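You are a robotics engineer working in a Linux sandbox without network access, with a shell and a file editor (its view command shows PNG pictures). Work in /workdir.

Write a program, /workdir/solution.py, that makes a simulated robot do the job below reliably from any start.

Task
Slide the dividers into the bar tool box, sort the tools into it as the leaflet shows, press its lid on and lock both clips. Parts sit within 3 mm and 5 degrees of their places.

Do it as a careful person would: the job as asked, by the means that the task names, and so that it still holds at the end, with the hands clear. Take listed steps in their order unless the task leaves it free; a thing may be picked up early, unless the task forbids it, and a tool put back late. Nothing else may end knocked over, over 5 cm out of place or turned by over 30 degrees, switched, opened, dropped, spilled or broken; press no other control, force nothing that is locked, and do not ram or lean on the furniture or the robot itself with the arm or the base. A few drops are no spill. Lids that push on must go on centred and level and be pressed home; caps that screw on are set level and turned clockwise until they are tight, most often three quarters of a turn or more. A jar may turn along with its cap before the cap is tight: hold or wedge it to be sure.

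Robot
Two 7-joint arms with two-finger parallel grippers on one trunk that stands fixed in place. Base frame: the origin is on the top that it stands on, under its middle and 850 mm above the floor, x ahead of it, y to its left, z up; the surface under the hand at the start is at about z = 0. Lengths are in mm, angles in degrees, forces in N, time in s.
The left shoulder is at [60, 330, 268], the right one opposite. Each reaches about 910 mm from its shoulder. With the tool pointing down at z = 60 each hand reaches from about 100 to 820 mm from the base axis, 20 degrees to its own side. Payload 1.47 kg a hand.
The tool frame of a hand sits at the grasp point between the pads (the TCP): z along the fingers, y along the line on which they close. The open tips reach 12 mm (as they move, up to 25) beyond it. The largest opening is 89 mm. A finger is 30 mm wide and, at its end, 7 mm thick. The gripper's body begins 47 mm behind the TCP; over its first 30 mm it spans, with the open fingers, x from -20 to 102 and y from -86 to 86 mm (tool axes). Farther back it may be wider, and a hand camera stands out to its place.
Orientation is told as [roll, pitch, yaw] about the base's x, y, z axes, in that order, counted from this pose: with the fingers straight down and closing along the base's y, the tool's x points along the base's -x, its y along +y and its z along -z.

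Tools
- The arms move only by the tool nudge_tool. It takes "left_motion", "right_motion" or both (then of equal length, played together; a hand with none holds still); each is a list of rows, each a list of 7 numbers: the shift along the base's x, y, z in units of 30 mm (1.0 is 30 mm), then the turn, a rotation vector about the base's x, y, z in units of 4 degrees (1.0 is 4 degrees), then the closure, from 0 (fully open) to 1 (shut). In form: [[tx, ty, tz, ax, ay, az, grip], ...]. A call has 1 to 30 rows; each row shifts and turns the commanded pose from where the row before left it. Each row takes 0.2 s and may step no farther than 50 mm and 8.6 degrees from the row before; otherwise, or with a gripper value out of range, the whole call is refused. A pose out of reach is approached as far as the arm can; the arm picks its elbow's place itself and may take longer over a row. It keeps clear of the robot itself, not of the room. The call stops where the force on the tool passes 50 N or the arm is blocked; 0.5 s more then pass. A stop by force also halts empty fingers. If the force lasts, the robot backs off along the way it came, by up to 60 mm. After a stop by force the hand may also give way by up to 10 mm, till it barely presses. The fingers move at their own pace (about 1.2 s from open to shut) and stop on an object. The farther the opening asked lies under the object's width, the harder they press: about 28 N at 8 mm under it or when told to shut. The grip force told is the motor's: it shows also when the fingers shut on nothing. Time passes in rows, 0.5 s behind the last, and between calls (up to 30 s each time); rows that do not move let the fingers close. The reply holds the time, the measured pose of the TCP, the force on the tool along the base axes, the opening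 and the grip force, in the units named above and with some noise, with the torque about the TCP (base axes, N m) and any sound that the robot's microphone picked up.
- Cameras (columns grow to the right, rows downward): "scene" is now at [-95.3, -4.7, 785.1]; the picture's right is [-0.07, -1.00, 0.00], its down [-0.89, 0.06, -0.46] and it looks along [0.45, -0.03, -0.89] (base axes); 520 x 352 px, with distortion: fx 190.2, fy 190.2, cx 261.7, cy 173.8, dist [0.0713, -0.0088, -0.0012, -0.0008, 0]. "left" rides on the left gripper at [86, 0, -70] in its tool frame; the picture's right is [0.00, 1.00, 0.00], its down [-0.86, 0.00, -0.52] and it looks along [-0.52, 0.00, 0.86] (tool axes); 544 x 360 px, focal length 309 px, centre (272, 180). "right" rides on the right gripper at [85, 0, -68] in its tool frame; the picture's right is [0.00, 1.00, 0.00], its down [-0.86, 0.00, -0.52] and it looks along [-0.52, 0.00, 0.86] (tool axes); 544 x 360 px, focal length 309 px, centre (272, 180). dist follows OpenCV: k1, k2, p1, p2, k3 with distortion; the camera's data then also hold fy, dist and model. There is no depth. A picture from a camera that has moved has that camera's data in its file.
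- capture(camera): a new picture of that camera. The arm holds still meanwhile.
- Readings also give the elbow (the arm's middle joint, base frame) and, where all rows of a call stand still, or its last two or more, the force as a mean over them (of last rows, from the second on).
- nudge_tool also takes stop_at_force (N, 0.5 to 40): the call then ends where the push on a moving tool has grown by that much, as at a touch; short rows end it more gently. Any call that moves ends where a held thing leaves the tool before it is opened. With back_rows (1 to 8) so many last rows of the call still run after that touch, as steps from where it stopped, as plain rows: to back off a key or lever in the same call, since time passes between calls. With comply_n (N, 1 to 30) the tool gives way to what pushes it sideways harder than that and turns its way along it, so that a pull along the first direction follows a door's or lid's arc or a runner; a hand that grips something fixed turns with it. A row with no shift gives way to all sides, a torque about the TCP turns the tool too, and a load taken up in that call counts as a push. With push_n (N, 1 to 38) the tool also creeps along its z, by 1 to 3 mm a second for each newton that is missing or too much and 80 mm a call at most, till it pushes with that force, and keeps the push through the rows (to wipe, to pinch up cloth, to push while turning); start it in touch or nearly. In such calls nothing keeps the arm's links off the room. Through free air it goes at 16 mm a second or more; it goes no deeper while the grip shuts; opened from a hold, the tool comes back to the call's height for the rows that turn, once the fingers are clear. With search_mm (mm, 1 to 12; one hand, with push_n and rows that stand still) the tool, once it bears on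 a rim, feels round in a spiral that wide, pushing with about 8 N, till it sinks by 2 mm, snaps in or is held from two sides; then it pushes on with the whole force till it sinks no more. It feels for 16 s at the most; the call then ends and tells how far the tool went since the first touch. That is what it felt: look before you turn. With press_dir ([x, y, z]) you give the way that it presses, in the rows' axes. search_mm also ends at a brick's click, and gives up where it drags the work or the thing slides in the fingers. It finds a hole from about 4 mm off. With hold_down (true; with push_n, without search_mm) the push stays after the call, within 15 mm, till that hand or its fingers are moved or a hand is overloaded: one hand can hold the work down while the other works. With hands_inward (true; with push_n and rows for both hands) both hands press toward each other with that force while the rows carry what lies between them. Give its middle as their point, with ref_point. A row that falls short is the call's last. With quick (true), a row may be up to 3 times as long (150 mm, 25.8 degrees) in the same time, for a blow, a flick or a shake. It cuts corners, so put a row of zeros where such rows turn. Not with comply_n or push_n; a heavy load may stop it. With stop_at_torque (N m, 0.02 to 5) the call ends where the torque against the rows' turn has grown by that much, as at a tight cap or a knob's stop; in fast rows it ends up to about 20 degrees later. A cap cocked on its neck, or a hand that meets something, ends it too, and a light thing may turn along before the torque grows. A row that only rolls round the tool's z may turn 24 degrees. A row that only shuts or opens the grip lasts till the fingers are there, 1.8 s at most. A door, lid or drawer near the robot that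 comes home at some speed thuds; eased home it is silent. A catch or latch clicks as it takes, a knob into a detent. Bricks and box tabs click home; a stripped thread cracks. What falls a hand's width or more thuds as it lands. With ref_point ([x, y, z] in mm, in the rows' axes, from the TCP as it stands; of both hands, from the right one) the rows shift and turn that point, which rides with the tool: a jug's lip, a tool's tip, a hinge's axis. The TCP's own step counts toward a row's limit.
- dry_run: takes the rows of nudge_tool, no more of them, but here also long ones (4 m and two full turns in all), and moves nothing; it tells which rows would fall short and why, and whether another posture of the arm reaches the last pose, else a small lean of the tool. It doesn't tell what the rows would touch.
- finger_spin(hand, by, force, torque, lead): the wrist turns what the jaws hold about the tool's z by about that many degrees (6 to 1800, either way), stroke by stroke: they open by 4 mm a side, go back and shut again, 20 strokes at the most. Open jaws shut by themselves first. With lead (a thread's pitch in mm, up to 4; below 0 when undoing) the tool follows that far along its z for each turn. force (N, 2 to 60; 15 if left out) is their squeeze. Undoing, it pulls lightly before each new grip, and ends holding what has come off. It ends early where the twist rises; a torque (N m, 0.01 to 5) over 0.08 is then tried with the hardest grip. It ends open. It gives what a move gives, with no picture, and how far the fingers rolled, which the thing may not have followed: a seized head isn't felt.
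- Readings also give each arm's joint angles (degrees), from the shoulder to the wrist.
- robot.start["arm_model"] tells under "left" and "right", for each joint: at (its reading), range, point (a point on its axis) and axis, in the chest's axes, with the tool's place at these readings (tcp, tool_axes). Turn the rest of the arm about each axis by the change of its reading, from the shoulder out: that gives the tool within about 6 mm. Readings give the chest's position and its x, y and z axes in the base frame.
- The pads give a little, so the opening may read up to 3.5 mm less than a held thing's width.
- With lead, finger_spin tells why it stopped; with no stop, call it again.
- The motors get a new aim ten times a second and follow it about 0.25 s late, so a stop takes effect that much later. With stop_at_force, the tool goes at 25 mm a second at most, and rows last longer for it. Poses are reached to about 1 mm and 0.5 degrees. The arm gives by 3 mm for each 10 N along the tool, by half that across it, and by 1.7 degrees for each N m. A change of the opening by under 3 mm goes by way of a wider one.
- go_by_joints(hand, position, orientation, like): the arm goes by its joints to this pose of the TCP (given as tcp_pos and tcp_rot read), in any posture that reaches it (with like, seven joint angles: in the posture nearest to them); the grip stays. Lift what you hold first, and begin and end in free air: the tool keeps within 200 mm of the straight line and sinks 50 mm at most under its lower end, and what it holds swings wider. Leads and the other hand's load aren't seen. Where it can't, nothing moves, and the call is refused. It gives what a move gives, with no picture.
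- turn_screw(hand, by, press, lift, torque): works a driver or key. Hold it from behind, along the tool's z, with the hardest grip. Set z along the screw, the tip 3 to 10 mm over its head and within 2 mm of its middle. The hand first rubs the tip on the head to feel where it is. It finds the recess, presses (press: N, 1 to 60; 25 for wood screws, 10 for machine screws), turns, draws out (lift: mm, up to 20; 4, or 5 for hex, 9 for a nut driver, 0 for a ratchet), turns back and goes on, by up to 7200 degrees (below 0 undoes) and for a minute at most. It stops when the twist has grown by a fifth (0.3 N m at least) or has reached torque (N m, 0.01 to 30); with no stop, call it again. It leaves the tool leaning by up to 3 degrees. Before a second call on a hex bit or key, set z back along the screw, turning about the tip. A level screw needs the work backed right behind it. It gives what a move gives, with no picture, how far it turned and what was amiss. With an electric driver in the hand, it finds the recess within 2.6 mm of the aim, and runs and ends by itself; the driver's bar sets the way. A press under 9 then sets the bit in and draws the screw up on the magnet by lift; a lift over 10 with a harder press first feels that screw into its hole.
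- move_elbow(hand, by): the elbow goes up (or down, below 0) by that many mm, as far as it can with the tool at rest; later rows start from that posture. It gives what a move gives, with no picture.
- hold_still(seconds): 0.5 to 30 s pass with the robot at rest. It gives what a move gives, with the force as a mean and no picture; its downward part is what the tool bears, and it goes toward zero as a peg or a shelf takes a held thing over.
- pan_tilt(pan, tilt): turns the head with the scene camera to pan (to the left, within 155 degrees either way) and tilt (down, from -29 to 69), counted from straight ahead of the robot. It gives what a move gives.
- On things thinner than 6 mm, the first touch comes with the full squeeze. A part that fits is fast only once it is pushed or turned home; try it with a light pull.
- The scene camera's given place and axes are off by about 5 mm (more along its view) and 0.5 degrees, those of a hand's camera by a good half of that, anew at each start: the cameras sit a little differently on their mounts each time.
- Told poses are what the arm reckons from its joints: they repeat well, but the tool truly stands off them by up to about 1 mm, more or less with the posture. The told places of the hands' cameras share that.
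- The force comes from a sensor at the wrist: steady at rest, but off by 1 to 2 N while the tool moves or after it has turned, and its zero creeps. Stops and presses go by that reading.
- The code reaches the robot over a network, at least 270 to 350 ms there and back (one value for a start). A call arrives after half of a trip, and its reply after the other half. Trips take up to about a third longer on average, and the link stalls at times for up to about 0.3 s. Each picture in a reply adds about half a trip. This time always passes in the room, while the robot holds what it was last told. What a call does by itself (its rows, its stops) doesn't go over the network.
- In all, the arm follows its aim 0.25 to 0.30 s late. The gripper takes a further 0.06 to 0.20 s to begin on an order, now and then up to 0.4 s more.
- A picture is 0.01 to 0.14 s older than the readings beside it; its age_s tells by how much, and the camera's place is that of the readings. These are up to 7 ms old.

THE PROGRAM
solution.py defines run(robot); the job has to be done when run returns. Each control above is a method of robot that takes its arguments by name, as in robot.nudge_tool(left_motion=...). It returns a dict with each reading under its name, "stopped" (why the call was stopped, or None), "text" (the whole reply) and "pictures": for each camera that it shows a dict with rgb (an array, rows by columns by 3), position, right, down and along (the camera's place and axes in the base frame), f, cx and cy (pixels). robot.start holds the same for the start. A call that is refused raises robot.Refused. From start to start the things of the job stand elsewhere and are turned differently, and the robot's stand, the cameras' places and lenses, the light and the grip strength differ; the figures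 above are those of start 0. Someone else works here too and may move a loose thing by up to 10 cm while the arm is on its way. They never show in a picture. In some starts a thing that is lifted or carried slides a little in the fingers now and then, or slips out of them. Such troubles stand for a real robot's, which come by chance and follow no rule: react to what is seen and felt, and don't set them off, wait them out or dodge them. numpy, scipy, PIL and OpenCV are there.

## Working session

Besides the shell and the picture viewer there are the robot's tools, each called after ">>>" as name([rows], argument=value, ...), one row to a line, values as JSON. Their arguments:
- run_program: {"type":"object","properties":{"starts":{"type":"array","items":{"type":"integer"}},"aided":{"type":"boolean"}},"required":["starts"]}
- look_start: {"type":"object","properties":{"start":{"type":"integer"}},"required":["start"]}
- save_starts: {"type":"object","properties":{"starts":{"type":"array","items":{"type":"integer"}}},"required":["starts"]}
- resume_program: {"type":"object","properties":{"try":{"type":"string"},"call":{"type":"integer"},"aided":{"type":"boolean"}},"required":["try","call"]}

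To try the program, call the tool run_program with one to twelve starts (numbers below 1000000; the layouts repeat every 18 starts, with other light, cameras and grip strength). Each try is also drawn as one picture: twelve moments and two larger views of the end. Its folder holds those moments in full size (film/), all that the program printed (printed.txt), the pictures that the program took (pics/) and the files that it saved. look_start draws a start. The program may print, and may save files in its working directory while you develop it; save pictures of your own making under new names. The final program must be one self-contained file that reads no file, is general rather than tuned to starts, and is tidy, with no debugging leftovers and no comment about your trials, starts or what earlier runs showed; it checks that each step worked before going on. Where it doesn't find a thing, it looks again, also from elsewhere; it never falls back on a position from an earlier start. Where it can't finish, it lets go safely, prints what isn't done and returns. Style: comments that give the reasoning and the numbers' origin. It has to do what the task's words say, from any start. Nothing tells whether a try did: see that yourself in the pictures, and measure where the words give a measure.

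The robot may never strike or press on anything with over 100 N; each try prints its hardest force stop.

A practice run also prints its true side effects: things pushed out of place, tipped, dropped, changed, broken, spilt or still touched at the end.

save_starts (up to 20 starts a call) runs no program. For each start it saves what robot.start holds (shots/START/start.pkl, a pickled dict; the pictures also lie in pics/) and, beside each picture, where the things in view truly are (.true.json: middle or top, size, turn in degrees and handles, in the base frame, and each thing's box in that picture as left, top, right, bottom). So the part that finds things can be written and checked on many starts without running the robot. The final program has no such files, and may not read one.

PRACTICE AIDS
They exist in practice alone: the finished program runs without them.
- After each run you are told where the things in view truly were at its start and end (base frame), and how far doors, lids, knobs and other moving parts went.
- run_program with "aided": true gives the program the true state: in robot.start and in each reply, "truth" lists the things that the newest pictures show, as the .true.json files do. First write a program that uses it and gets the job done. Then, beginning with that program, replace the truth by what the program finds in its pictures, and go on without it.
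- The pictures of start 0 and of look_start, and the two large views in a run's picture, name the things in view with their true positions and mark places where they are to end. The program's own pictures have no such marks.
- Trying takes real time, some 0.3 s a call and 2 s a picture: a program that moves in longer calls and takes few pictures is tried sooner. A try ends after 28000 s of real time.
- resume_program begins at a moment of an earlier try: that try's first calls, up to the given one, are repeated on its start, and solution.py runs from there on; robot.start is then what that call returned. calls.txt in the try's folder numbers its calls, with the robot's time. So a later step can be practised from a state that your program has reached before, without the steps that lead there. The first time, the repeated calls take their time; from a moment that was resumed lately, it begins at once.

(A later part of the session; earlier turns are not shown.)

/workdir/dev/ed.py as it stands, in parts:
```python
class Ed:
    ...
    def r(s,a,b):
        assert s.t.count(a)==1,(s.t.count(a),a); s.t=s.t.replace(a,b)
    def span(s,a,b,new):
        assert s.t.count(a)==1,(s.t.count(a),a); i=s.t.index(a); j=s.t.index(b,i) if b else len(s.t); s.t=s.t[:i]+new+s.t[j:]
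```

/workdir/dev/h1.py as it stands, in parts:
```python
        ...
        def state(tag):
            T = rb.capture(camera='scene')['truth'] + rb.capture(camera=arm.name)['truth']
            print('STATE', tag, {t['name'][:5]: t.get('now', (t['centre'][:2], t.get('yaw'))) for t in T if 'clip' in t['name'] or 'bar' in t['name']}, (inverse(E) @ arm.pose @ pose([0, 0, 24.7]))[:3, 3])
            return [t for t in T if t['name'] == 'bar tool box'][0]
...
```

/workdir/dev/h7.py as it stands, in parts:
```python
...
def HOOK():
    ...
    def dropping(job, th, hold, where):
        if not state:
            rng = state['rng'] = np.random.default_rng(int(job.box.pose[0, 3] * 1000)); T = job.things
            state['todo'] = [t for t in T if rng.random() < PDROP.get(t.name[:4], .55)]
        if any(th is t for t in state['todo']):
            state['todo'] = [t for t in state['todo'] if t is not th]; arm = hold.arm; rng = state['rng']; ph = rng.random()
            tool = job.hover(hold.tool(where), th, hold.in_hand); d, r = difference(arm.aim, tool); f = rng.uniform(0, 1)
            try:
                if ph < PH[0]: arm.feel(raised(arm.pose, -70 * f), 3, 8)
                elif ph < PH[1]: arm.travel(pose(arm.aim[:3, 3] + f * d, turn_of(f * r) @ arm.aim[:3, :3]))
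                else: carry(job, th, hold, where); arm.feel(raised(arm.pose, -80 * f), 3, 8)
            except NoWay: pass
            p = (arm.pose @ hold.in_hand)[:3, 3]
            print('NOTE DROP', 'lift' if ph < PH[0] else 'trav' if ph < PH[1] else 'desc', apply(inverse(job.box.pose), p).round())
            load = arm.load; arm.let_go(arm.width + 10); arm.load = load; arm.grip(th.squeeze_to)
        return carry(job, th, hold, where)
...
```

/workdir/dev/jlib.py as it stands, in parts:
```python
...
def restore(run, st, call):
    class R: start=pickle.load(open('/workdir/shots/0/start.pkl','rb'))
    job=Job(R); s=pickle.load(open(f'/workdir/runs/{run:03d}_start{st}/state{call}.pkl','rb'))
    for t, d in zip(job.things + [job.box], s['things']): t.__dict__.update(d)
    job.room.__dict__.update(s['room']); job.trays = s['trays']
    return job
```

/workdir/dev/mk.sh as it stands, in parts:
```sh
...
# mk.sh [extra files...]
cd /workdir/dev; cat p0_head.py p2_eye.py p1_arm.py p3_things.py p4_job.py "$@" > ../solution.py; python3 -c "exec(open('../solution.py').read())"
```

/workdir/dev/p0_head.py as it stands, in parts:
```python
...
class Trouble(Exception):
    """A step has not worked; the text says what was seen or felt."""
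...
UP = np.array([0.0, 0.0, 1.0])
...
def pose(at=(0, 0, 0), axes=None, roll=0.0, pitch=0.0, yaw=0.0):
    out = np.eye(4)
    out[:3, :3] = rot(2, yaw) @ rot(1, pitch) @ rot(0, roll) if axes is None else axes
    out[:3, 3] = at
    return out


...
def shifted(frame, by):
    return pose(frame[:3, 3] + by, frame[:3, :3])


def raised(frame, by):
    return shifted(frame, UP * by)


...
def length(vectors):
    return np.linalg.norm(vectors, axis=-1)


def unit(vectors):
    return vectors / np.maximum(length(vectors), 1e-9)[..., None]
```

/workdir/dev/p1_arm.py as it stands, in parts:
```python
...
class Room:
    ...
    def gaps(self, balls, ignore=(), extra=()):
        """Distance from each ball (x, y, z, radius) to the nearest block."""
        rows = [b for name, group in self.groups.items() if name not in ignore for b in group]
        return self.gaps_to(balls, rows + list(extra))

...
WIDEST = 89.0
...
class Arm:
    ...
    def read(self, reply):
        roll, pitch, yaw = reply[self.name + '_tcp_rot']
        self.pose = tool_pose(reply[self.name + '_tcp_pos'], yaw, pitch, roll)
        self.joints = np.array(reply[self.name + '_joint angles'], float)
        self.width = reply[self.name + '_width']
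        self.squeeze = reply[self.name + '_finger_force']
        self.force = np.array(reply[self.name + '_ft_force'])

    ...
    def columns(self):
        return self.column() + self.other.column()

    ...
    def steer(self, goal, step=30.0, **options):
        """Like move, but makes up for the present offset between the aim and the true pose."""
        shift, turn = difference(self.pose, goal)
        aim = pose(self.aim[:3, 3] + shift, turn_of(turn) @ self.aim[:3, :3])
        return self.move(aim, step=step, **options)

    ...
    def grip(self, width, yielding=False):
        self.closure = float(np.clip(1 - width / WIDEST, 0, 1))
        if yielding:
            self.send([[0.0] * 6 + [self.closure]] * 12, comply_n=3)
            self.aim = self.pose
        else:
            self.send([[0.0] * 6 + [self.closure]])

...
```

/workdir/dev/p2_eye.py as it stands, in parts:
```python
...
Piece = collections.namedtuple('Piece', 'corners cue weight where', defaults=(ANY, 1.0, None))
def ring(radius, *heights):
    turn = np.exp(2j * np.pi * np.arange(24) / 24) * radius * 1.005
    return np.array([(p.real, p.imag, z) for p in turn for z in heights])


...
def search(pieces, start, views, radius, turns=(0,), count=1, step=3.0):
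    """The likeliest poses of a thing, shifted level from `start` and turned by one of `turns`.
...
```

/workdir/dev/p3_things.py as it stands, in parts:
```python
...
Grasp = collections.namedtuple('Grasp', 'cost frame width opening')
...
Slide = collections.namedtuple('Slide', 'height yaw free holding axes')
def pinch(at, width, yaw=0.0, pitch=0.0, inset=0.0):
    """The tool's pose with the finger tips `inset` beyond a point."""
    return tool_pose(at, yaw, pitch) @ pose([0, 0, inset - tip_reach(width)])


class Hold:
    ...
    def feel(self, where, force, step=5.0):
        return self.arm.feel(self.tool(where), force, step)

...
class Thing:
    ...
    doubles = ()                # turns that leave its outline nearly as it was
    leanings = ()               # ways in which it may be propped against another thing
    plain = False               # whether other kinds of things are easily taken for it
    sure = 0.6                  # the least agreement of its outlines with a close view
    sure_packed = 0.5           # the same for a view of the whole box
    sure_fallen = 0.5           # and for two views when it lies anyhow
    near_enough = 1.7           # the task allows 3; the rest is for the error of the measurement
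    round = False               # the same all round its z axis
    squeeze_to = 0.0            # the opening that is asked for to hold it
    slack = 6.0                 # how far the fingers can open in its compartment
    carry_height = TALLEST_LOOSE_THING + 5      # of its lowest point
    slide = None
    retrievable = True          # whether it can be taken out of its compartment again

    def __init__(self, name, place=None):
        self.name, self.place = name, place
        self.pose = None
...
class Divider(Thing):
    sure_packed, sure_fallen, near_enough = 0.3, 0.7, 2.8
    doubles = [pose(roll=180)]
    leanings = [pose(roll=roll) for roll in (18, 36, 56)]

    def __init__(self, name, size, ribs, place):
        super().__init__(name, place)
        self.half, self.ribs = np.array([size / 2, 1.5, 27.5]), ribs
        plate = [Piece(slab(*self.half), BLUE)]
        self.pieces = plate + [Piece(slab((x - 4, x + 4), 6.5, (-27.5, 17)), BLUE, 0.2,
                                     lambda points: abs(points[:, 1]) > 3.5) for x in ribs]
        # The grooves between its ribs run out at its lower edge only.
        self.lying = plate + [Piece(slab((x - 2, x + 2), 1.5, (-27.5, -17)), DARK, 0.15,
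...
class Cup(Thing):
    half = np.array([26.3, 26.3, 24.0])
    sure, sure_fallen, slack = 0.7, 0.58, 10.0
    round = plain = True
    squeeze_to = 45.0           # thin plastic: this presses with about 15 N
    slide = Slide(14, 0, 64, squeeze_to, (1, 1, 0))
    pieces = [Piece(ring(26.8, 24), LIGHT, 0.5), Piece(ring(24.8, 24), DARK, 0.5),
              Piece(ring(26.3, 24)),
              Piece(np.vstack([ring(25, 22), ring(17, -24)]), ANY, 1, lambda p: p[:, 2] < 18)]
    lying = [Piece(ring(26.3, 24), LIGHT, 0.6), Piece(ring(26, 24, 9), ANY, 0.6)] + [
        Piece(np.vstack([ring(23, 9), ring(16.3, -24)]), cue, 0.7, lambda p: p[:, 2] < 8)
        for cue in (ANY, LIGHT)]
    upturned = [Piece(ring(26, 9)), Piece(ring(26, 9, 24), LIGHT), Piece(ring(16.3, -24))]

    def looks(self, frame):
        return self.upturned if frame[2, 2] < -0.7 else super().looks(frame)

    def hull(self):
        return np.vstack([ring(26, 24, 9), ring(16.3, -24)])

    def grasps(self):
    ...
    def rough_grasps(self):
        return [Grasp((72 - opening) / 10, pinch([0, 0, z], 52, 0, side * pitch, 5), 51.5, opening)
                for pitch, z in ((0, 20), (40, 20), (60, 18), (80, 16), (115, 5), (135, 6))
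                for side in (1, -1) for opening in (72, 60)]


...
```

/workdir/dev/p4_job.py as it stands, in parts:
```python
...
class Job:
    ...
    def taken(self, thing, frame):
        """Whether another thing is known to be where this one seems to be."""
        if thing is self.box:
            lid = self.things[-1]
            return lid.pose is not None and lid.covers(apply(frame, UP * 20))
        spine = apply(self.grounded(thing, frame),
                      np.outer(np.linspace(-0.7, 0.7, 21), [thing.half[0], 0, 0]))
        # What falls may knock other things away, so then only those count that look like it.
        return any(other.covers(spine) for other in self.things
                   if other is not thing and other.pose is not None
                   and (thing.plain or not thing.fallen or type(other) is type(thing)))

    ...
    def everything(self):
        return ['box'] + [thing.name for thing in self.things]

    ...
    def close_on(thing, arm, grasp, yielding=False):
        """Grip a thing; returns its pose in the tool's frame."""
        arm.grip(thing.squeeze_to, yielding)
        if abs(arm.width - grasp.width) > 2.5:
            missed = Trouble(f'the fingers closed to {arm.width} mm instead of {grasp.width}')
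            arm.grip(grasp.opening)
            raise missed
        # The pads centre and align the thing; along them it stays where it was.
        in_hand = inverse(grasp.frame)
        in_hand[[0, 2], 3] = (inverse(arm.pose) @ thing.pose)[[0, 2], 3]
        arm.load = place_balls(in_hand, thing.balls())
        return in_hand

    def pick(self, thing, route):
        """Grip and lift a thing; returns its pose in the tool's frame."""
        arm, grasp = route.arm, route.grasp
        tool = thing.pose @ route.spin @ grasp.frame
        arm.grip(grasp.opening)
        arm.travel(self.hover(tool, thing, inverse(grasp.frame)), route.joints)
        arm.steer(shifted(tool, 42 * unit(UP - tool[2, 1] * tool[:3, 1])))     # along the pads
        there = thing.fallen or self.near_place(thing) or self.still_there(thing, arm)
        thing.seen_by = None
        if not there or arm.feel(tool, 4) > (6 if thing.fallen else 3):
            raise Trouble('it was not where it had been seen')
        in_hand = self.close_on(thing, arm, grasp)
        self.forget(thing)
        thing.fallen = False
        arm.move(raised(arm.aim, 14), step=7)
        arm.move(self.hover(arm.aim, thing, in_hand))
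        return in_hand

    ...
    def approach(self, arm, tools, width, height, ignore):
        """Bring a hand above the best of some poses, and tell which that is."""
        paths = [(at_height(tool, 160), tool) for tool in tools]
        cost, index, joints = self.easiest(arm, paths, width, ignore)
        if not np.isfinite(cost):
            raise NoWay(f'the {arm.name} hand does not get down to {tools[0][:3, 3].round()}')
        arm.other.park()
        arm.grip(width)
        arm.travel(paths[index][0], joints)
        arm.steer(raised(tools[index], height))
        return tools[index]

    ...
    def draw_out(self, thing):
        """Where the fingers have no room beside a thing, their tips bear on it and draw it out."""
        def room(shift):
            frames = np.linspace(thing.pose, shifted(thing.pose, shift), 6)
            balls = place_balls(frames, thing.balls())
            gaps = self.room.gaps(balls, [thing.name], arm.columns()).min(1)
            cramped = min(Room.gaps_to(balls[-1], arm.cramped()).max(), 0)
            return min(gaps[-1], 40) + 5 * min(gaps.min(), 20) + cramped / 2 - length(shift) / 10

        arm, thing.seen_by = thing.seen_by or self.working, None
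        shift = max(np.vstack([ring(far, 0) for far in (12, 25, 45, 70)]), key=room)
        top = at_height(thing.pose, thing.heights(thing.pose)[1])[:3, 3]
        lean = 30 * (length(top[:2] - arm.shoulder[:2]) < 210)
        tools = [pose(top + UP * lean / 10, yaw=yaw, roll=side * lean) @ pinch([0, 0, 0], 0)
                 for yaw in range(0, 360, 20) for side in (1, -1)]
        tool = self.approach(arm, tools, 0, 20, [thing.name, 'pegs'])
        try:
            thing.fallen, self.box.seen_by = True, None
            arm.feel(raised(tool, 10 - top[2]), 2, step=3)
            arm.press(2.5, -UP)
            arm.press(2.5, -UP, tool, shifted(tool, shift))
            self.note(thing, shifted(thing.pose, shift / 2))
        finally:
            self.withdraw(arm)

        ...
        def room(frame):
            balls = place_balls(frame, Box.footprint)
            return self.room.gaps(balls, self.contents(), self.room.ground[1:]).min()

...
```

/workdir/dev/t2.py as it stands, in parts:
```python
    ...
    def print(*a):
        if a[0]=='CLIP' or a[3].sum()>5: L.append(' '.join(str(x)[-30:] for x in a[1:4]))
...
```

View /tmp/m.png

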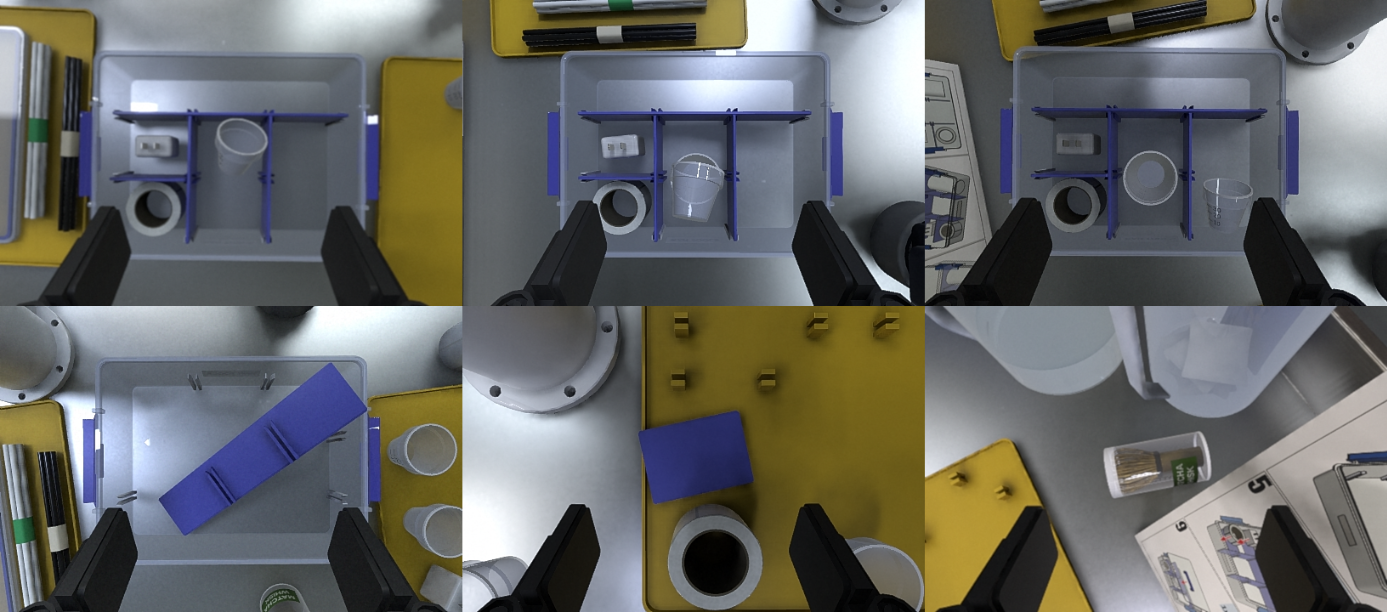

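```bash
cd /workdir/dev && cat > e4.py <<'E'
from ed import Ed
with Ed('p4_job.py') as e:
    e.r('''        arm.steer(raised(tools[index], height))
''','''        if arm.feel(raised(tools[index], height), 5) > 5:
            raise Trouble(f'something is in the way of the {arm.name} hand')
''')
    e.r('''        arm.steer(shifted(tool, 42 * unit(UP - tool[2, 1] * tool[:3, 1])))     # along the pads
''','''        arm.feel(shifted(tool, 42 * unit(UP - tool[2, 1] * tool[:3, 1])), 5)    # along the pads
''')
    e.span('''        lean = 30 * (length(top[:2]''','''        try:
            thing.fallen, self.box.seen_by = True, None''','''        for lean, arm in itertools.product((0, 30, 50), (arm, arm.other)):
            tools = [pose(top + UP * lean / 10, yaw=yaw, roll=side * lean) @ pinch([0, 0, 0], 0)
                     for yaw in range(0, 360, 20) for side in (1, -1)]
            with contextlib.suppress(NoWay):
                tool = self.approach(arm, tools, 0, 20, [thing.name, 'pegs'])
                break
        else:
            return
''')
    e.r('''        # What falls may knock other things away,''','''        # The leaflet's drawings look like the things, but nothing can lie inside what is fixed.
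        middle = np.append(frame[:3, 3], 0)
        if self.room.gaps(middle, self.everything() + ['pegs'], self.arms[0].columns()) < -8:
            return True
        # What falls may knock other things away,''')
    e.r("arm.grip(thing.squeeze_to, yielding)","arm.grip(grasp.width - thing.squeeze, yielding)")
with Ed('p3_things.py') as e:
    e.r("    squeeze_to = 0.0            # the opening that is asked for to hold it","    squeeze = WIDEST            # how far under its width the fingers are told to close")
    e.r("    squeeze_to = 45.0           #","    squeeze = 6.5               #")
    e.r("Slide(14, 0, 64, squeeze_to,","Slide(14, 0, 64, 45,")
    e.r('''    leanings = [pose(roll=roll) for roll in (18, 36, 56)]
''','''    leanings = [pose(roll=roll, pitch=pitch)
                for roll, pitch in ((18, 0), (36, 0), (56, 0), (90, 20), (90, 38))]
''')
    e.r('''    upturned = [Piece(ring(26, 9))''','''    leanings = [pose(pitch=25), pose(pitch=48), pose(pitch=112)]
    upturned = [Piece(ring(26, 9))''')
    e.r('''        return [Grasp((72 - opening) / 10, pinch([0, 0, z], 52, 0, side * pitch, 5), 51.5, opening)
                for pitch, z in ((0, 20), (40, 20), (60, 18), (80, 16), (115, 5), (135, 6))
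                for side in (1, -1) for opening in (72, 60)]
''','''        """Across it or, if it lies between two dividers, from its bottom to its rim."""
        across = [Grasp((72 - wide) / 10, pinch([0, 0, z], 52, 0, side * pitch, 5), 51.5, wide)
                  for pitch, z in ((0, 20), (40, 20), (60, 18), (80, 16), (115, 5), (135, 6))
                  for side in (1, -1) for wide in (72, 60)]
        return across + [Grasp(4, pose(pitch=-74) @ pinch([-4, 0, 3], 45, yaw), 44.5, 60)
                         for yaw in (90, -90)]
''')
for f in ('h5.py','h6.py','h7.py'):
    t=open(f).read().replace('arm.grip(th.squeeze_to)','arm.grip(45 * isinstance(th, Cup))'); open(f,'w').write(t)
E
python3 e4.py; bash mk.sh dbg.py; cat v10.py | cut -c1-220; python3 - <<'E'
# how near do true things come to the fixed blocks (as the program believes them)?
import glob,pickle,re
from jlib import *
W=[]
for d in glob.glob('/workdir/runs/04[012]_start*'):
    f=min(glob.glob(d+'/state*.pkl'),key=lambda f:int(re.search(r'state(\d+)',f)[1]))
    job=restore(int(d.split('/')[-1][:3]),int(d.split('start')[1]),int(re.search(r'state(\d+)',f)[1]))
    for t in job.things:
        if t.pose is not None: W.append((round(job.room.gaps(np.append(t.pose[:3,3],0),job.everything()+['pegs'],job.arms[0].columns())),t.name,d[-8:]))
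        else: print('not found',t.name,d[-11:])
print(sorted(W)[:5])
E
```

```text
# leads of all hunts in some runs: v10.py RUN:START ... ; env K = names
from jlib import *
from v8 import TRUE
import re
for a in sys.argv[1:]:
    run,st=map(int,a.split(':')); S=load(run,st); log=open(f'/workdir/runs/{run:03d}_start{st}/log.txt').read(); done=set()
    for i,s in enumerate(S):
        n=s['tag'][5:]
        if not s['tag'].startswith('hunt') or not any(k in n for k in os.environ.get('K','').split(',')): continue
        call=int(re.search(f'STEP {n} call (\\d+)',log).group(1)); job=restore(run,st,call); th=[t for t in job.things if t.name==n][0]; job.forget(th); th.fallen=True
        C=[t for t in s['truth'] if t['name']==TRUE[n[:4]] and not any(o.pose is not None and TRUE[o.name[:4]]==t['name'] and length(o.pose[:3,3]-t['centre'])<9 for o in job.things)]
        if not C or (n,*np.round(np.array(C[0]['centre'])/20)) in done: continue
        done.add((n,*np.round(np.array(C[0]['centre'])/20))); t0=time.time(); v=sview(s); c=np.array(C[0]['centre'])
        D=sorted(job.sightings(th,[v],pose(v.told[:3,3]-v.told[:3,2]*v.told[2,3]/v.told[2,2]),220),key=lambda o:-o[0]); E=[]
        for sc,f in D:
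            if all(length(f[:2,3]-g[:2,3])>30 for _,g in E): E.append((sc,f))
        ex=''
        X=[j for j in range(i,len(S)-1) if S[j]['tag']==S[j+1]['tag']=='examine '+n and abs(sview(S[j]).project(c)-v.centre)<45 and abs(sview(S[j+1]).project(c)-v.centre)<45][:1]
        if X and os.environ.get('X'):
            V=[sview(S[j]) for j in (X[0],X[0]+1)]; G=sorted(job.sightings(th,V[:1],pose(c),40),key=lambda o:-o[0])
            sc,f=max((pin_down(th,f,V) for _,f in G[:3]),key=lambda o:o[0],default=(0,pose())); ex=f'| {sc:.2f} {(f[:3,3]-c).round().astype(int)} {angle_between(f[:3,2],UP):.0f}'
        print(st,n[:9],C[0]['tilt'],f'{time.time()-t0:.0f}s',*(f"{'*' if any(length(f[:2,3]-t['centre'][:2])<25 for t in C) else ''}{sc:.2f}/{angle_between(f[:3,2],UP):.0f}".replace('0.','.') for sc,f in E[:3]),ex,flush=
[(10, 'cup 1', '_start66'), (10, 'cup 1', '_start66'), (40, 'whisk', '_start77'), (42, 'cup 3', '_start54'), (44, 'cup 3', '_start36')]
```

```bash
cd /workdir/dev; ls; wc -l p0_head.py p1_arm.py p2_eye.py p3_things.py p4_job.py; awk 'length>100 {print FILENAME": "FNR}' p0_head.py p1_arm.py p2_eye.py p3_things.py p4_job.py; cat mk.sh; ls ../runs | tail -15
```

```text
a1.py
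a2.py
a3.py
a4.py
a5.py
a6.py
bak
bak40
base0.py
c1.py
c2.py
c3.py
cal1.pkl
cal1.py
cal18.pkl
cal2.pkl
cal2.py
cal3.py
dbg.py
dbg_old.py
e1.py
e2.py
e3.py
e4.py
ed.py
fake.py
h1.py
h2.py
h3.py
h4.py
h5.py
h6.py
h7.py
jlib.py
kin0.py
lg
lib.py
mk.sh
models.py
mont.py
p0_head.py
p1_arm.py
p2_eye.py
p3_things.py
p4_job.py
st.py
sum.py
sumd.py
sume.py
t1.py
t10.py
t2.py
t3.py
t4.py
t5.py
t6.py
t9.py
truth18.pkl
v1.py
v10.py
v11.py
v2.py
v3.py
v4.py
v5.py
v6.py
v7.py
v8.py
v9.py
viz.py
vlib.py
x0.py
x1.py
x10.py
x11.py
x12.py
x2.py
x3.py
x4.py
x5.py
x6.py
x7.py
x8.py
x9.py
   121 p0_head.py
   456 p1_arm.py
   230 p2_eye.py
   557 p3_things.py
   933 p4_job.py
  2297 total
#!/bin/bash
# mk.sh [extra files...]
cd /workdir/dev; cat p0_head.py p2_eye.py p1_arm.py p3_things.py p4_job.py "$@" > ../solution.py; python3 -c "exec(open('../solution.py').read())"
041_start86
041_start87
041_start98
042_start36
042_start37
042_start39
042_start40
042_start41
042_start42
042_start43
042_start46
042_start47
042_start49
042_start51
042_start53
```

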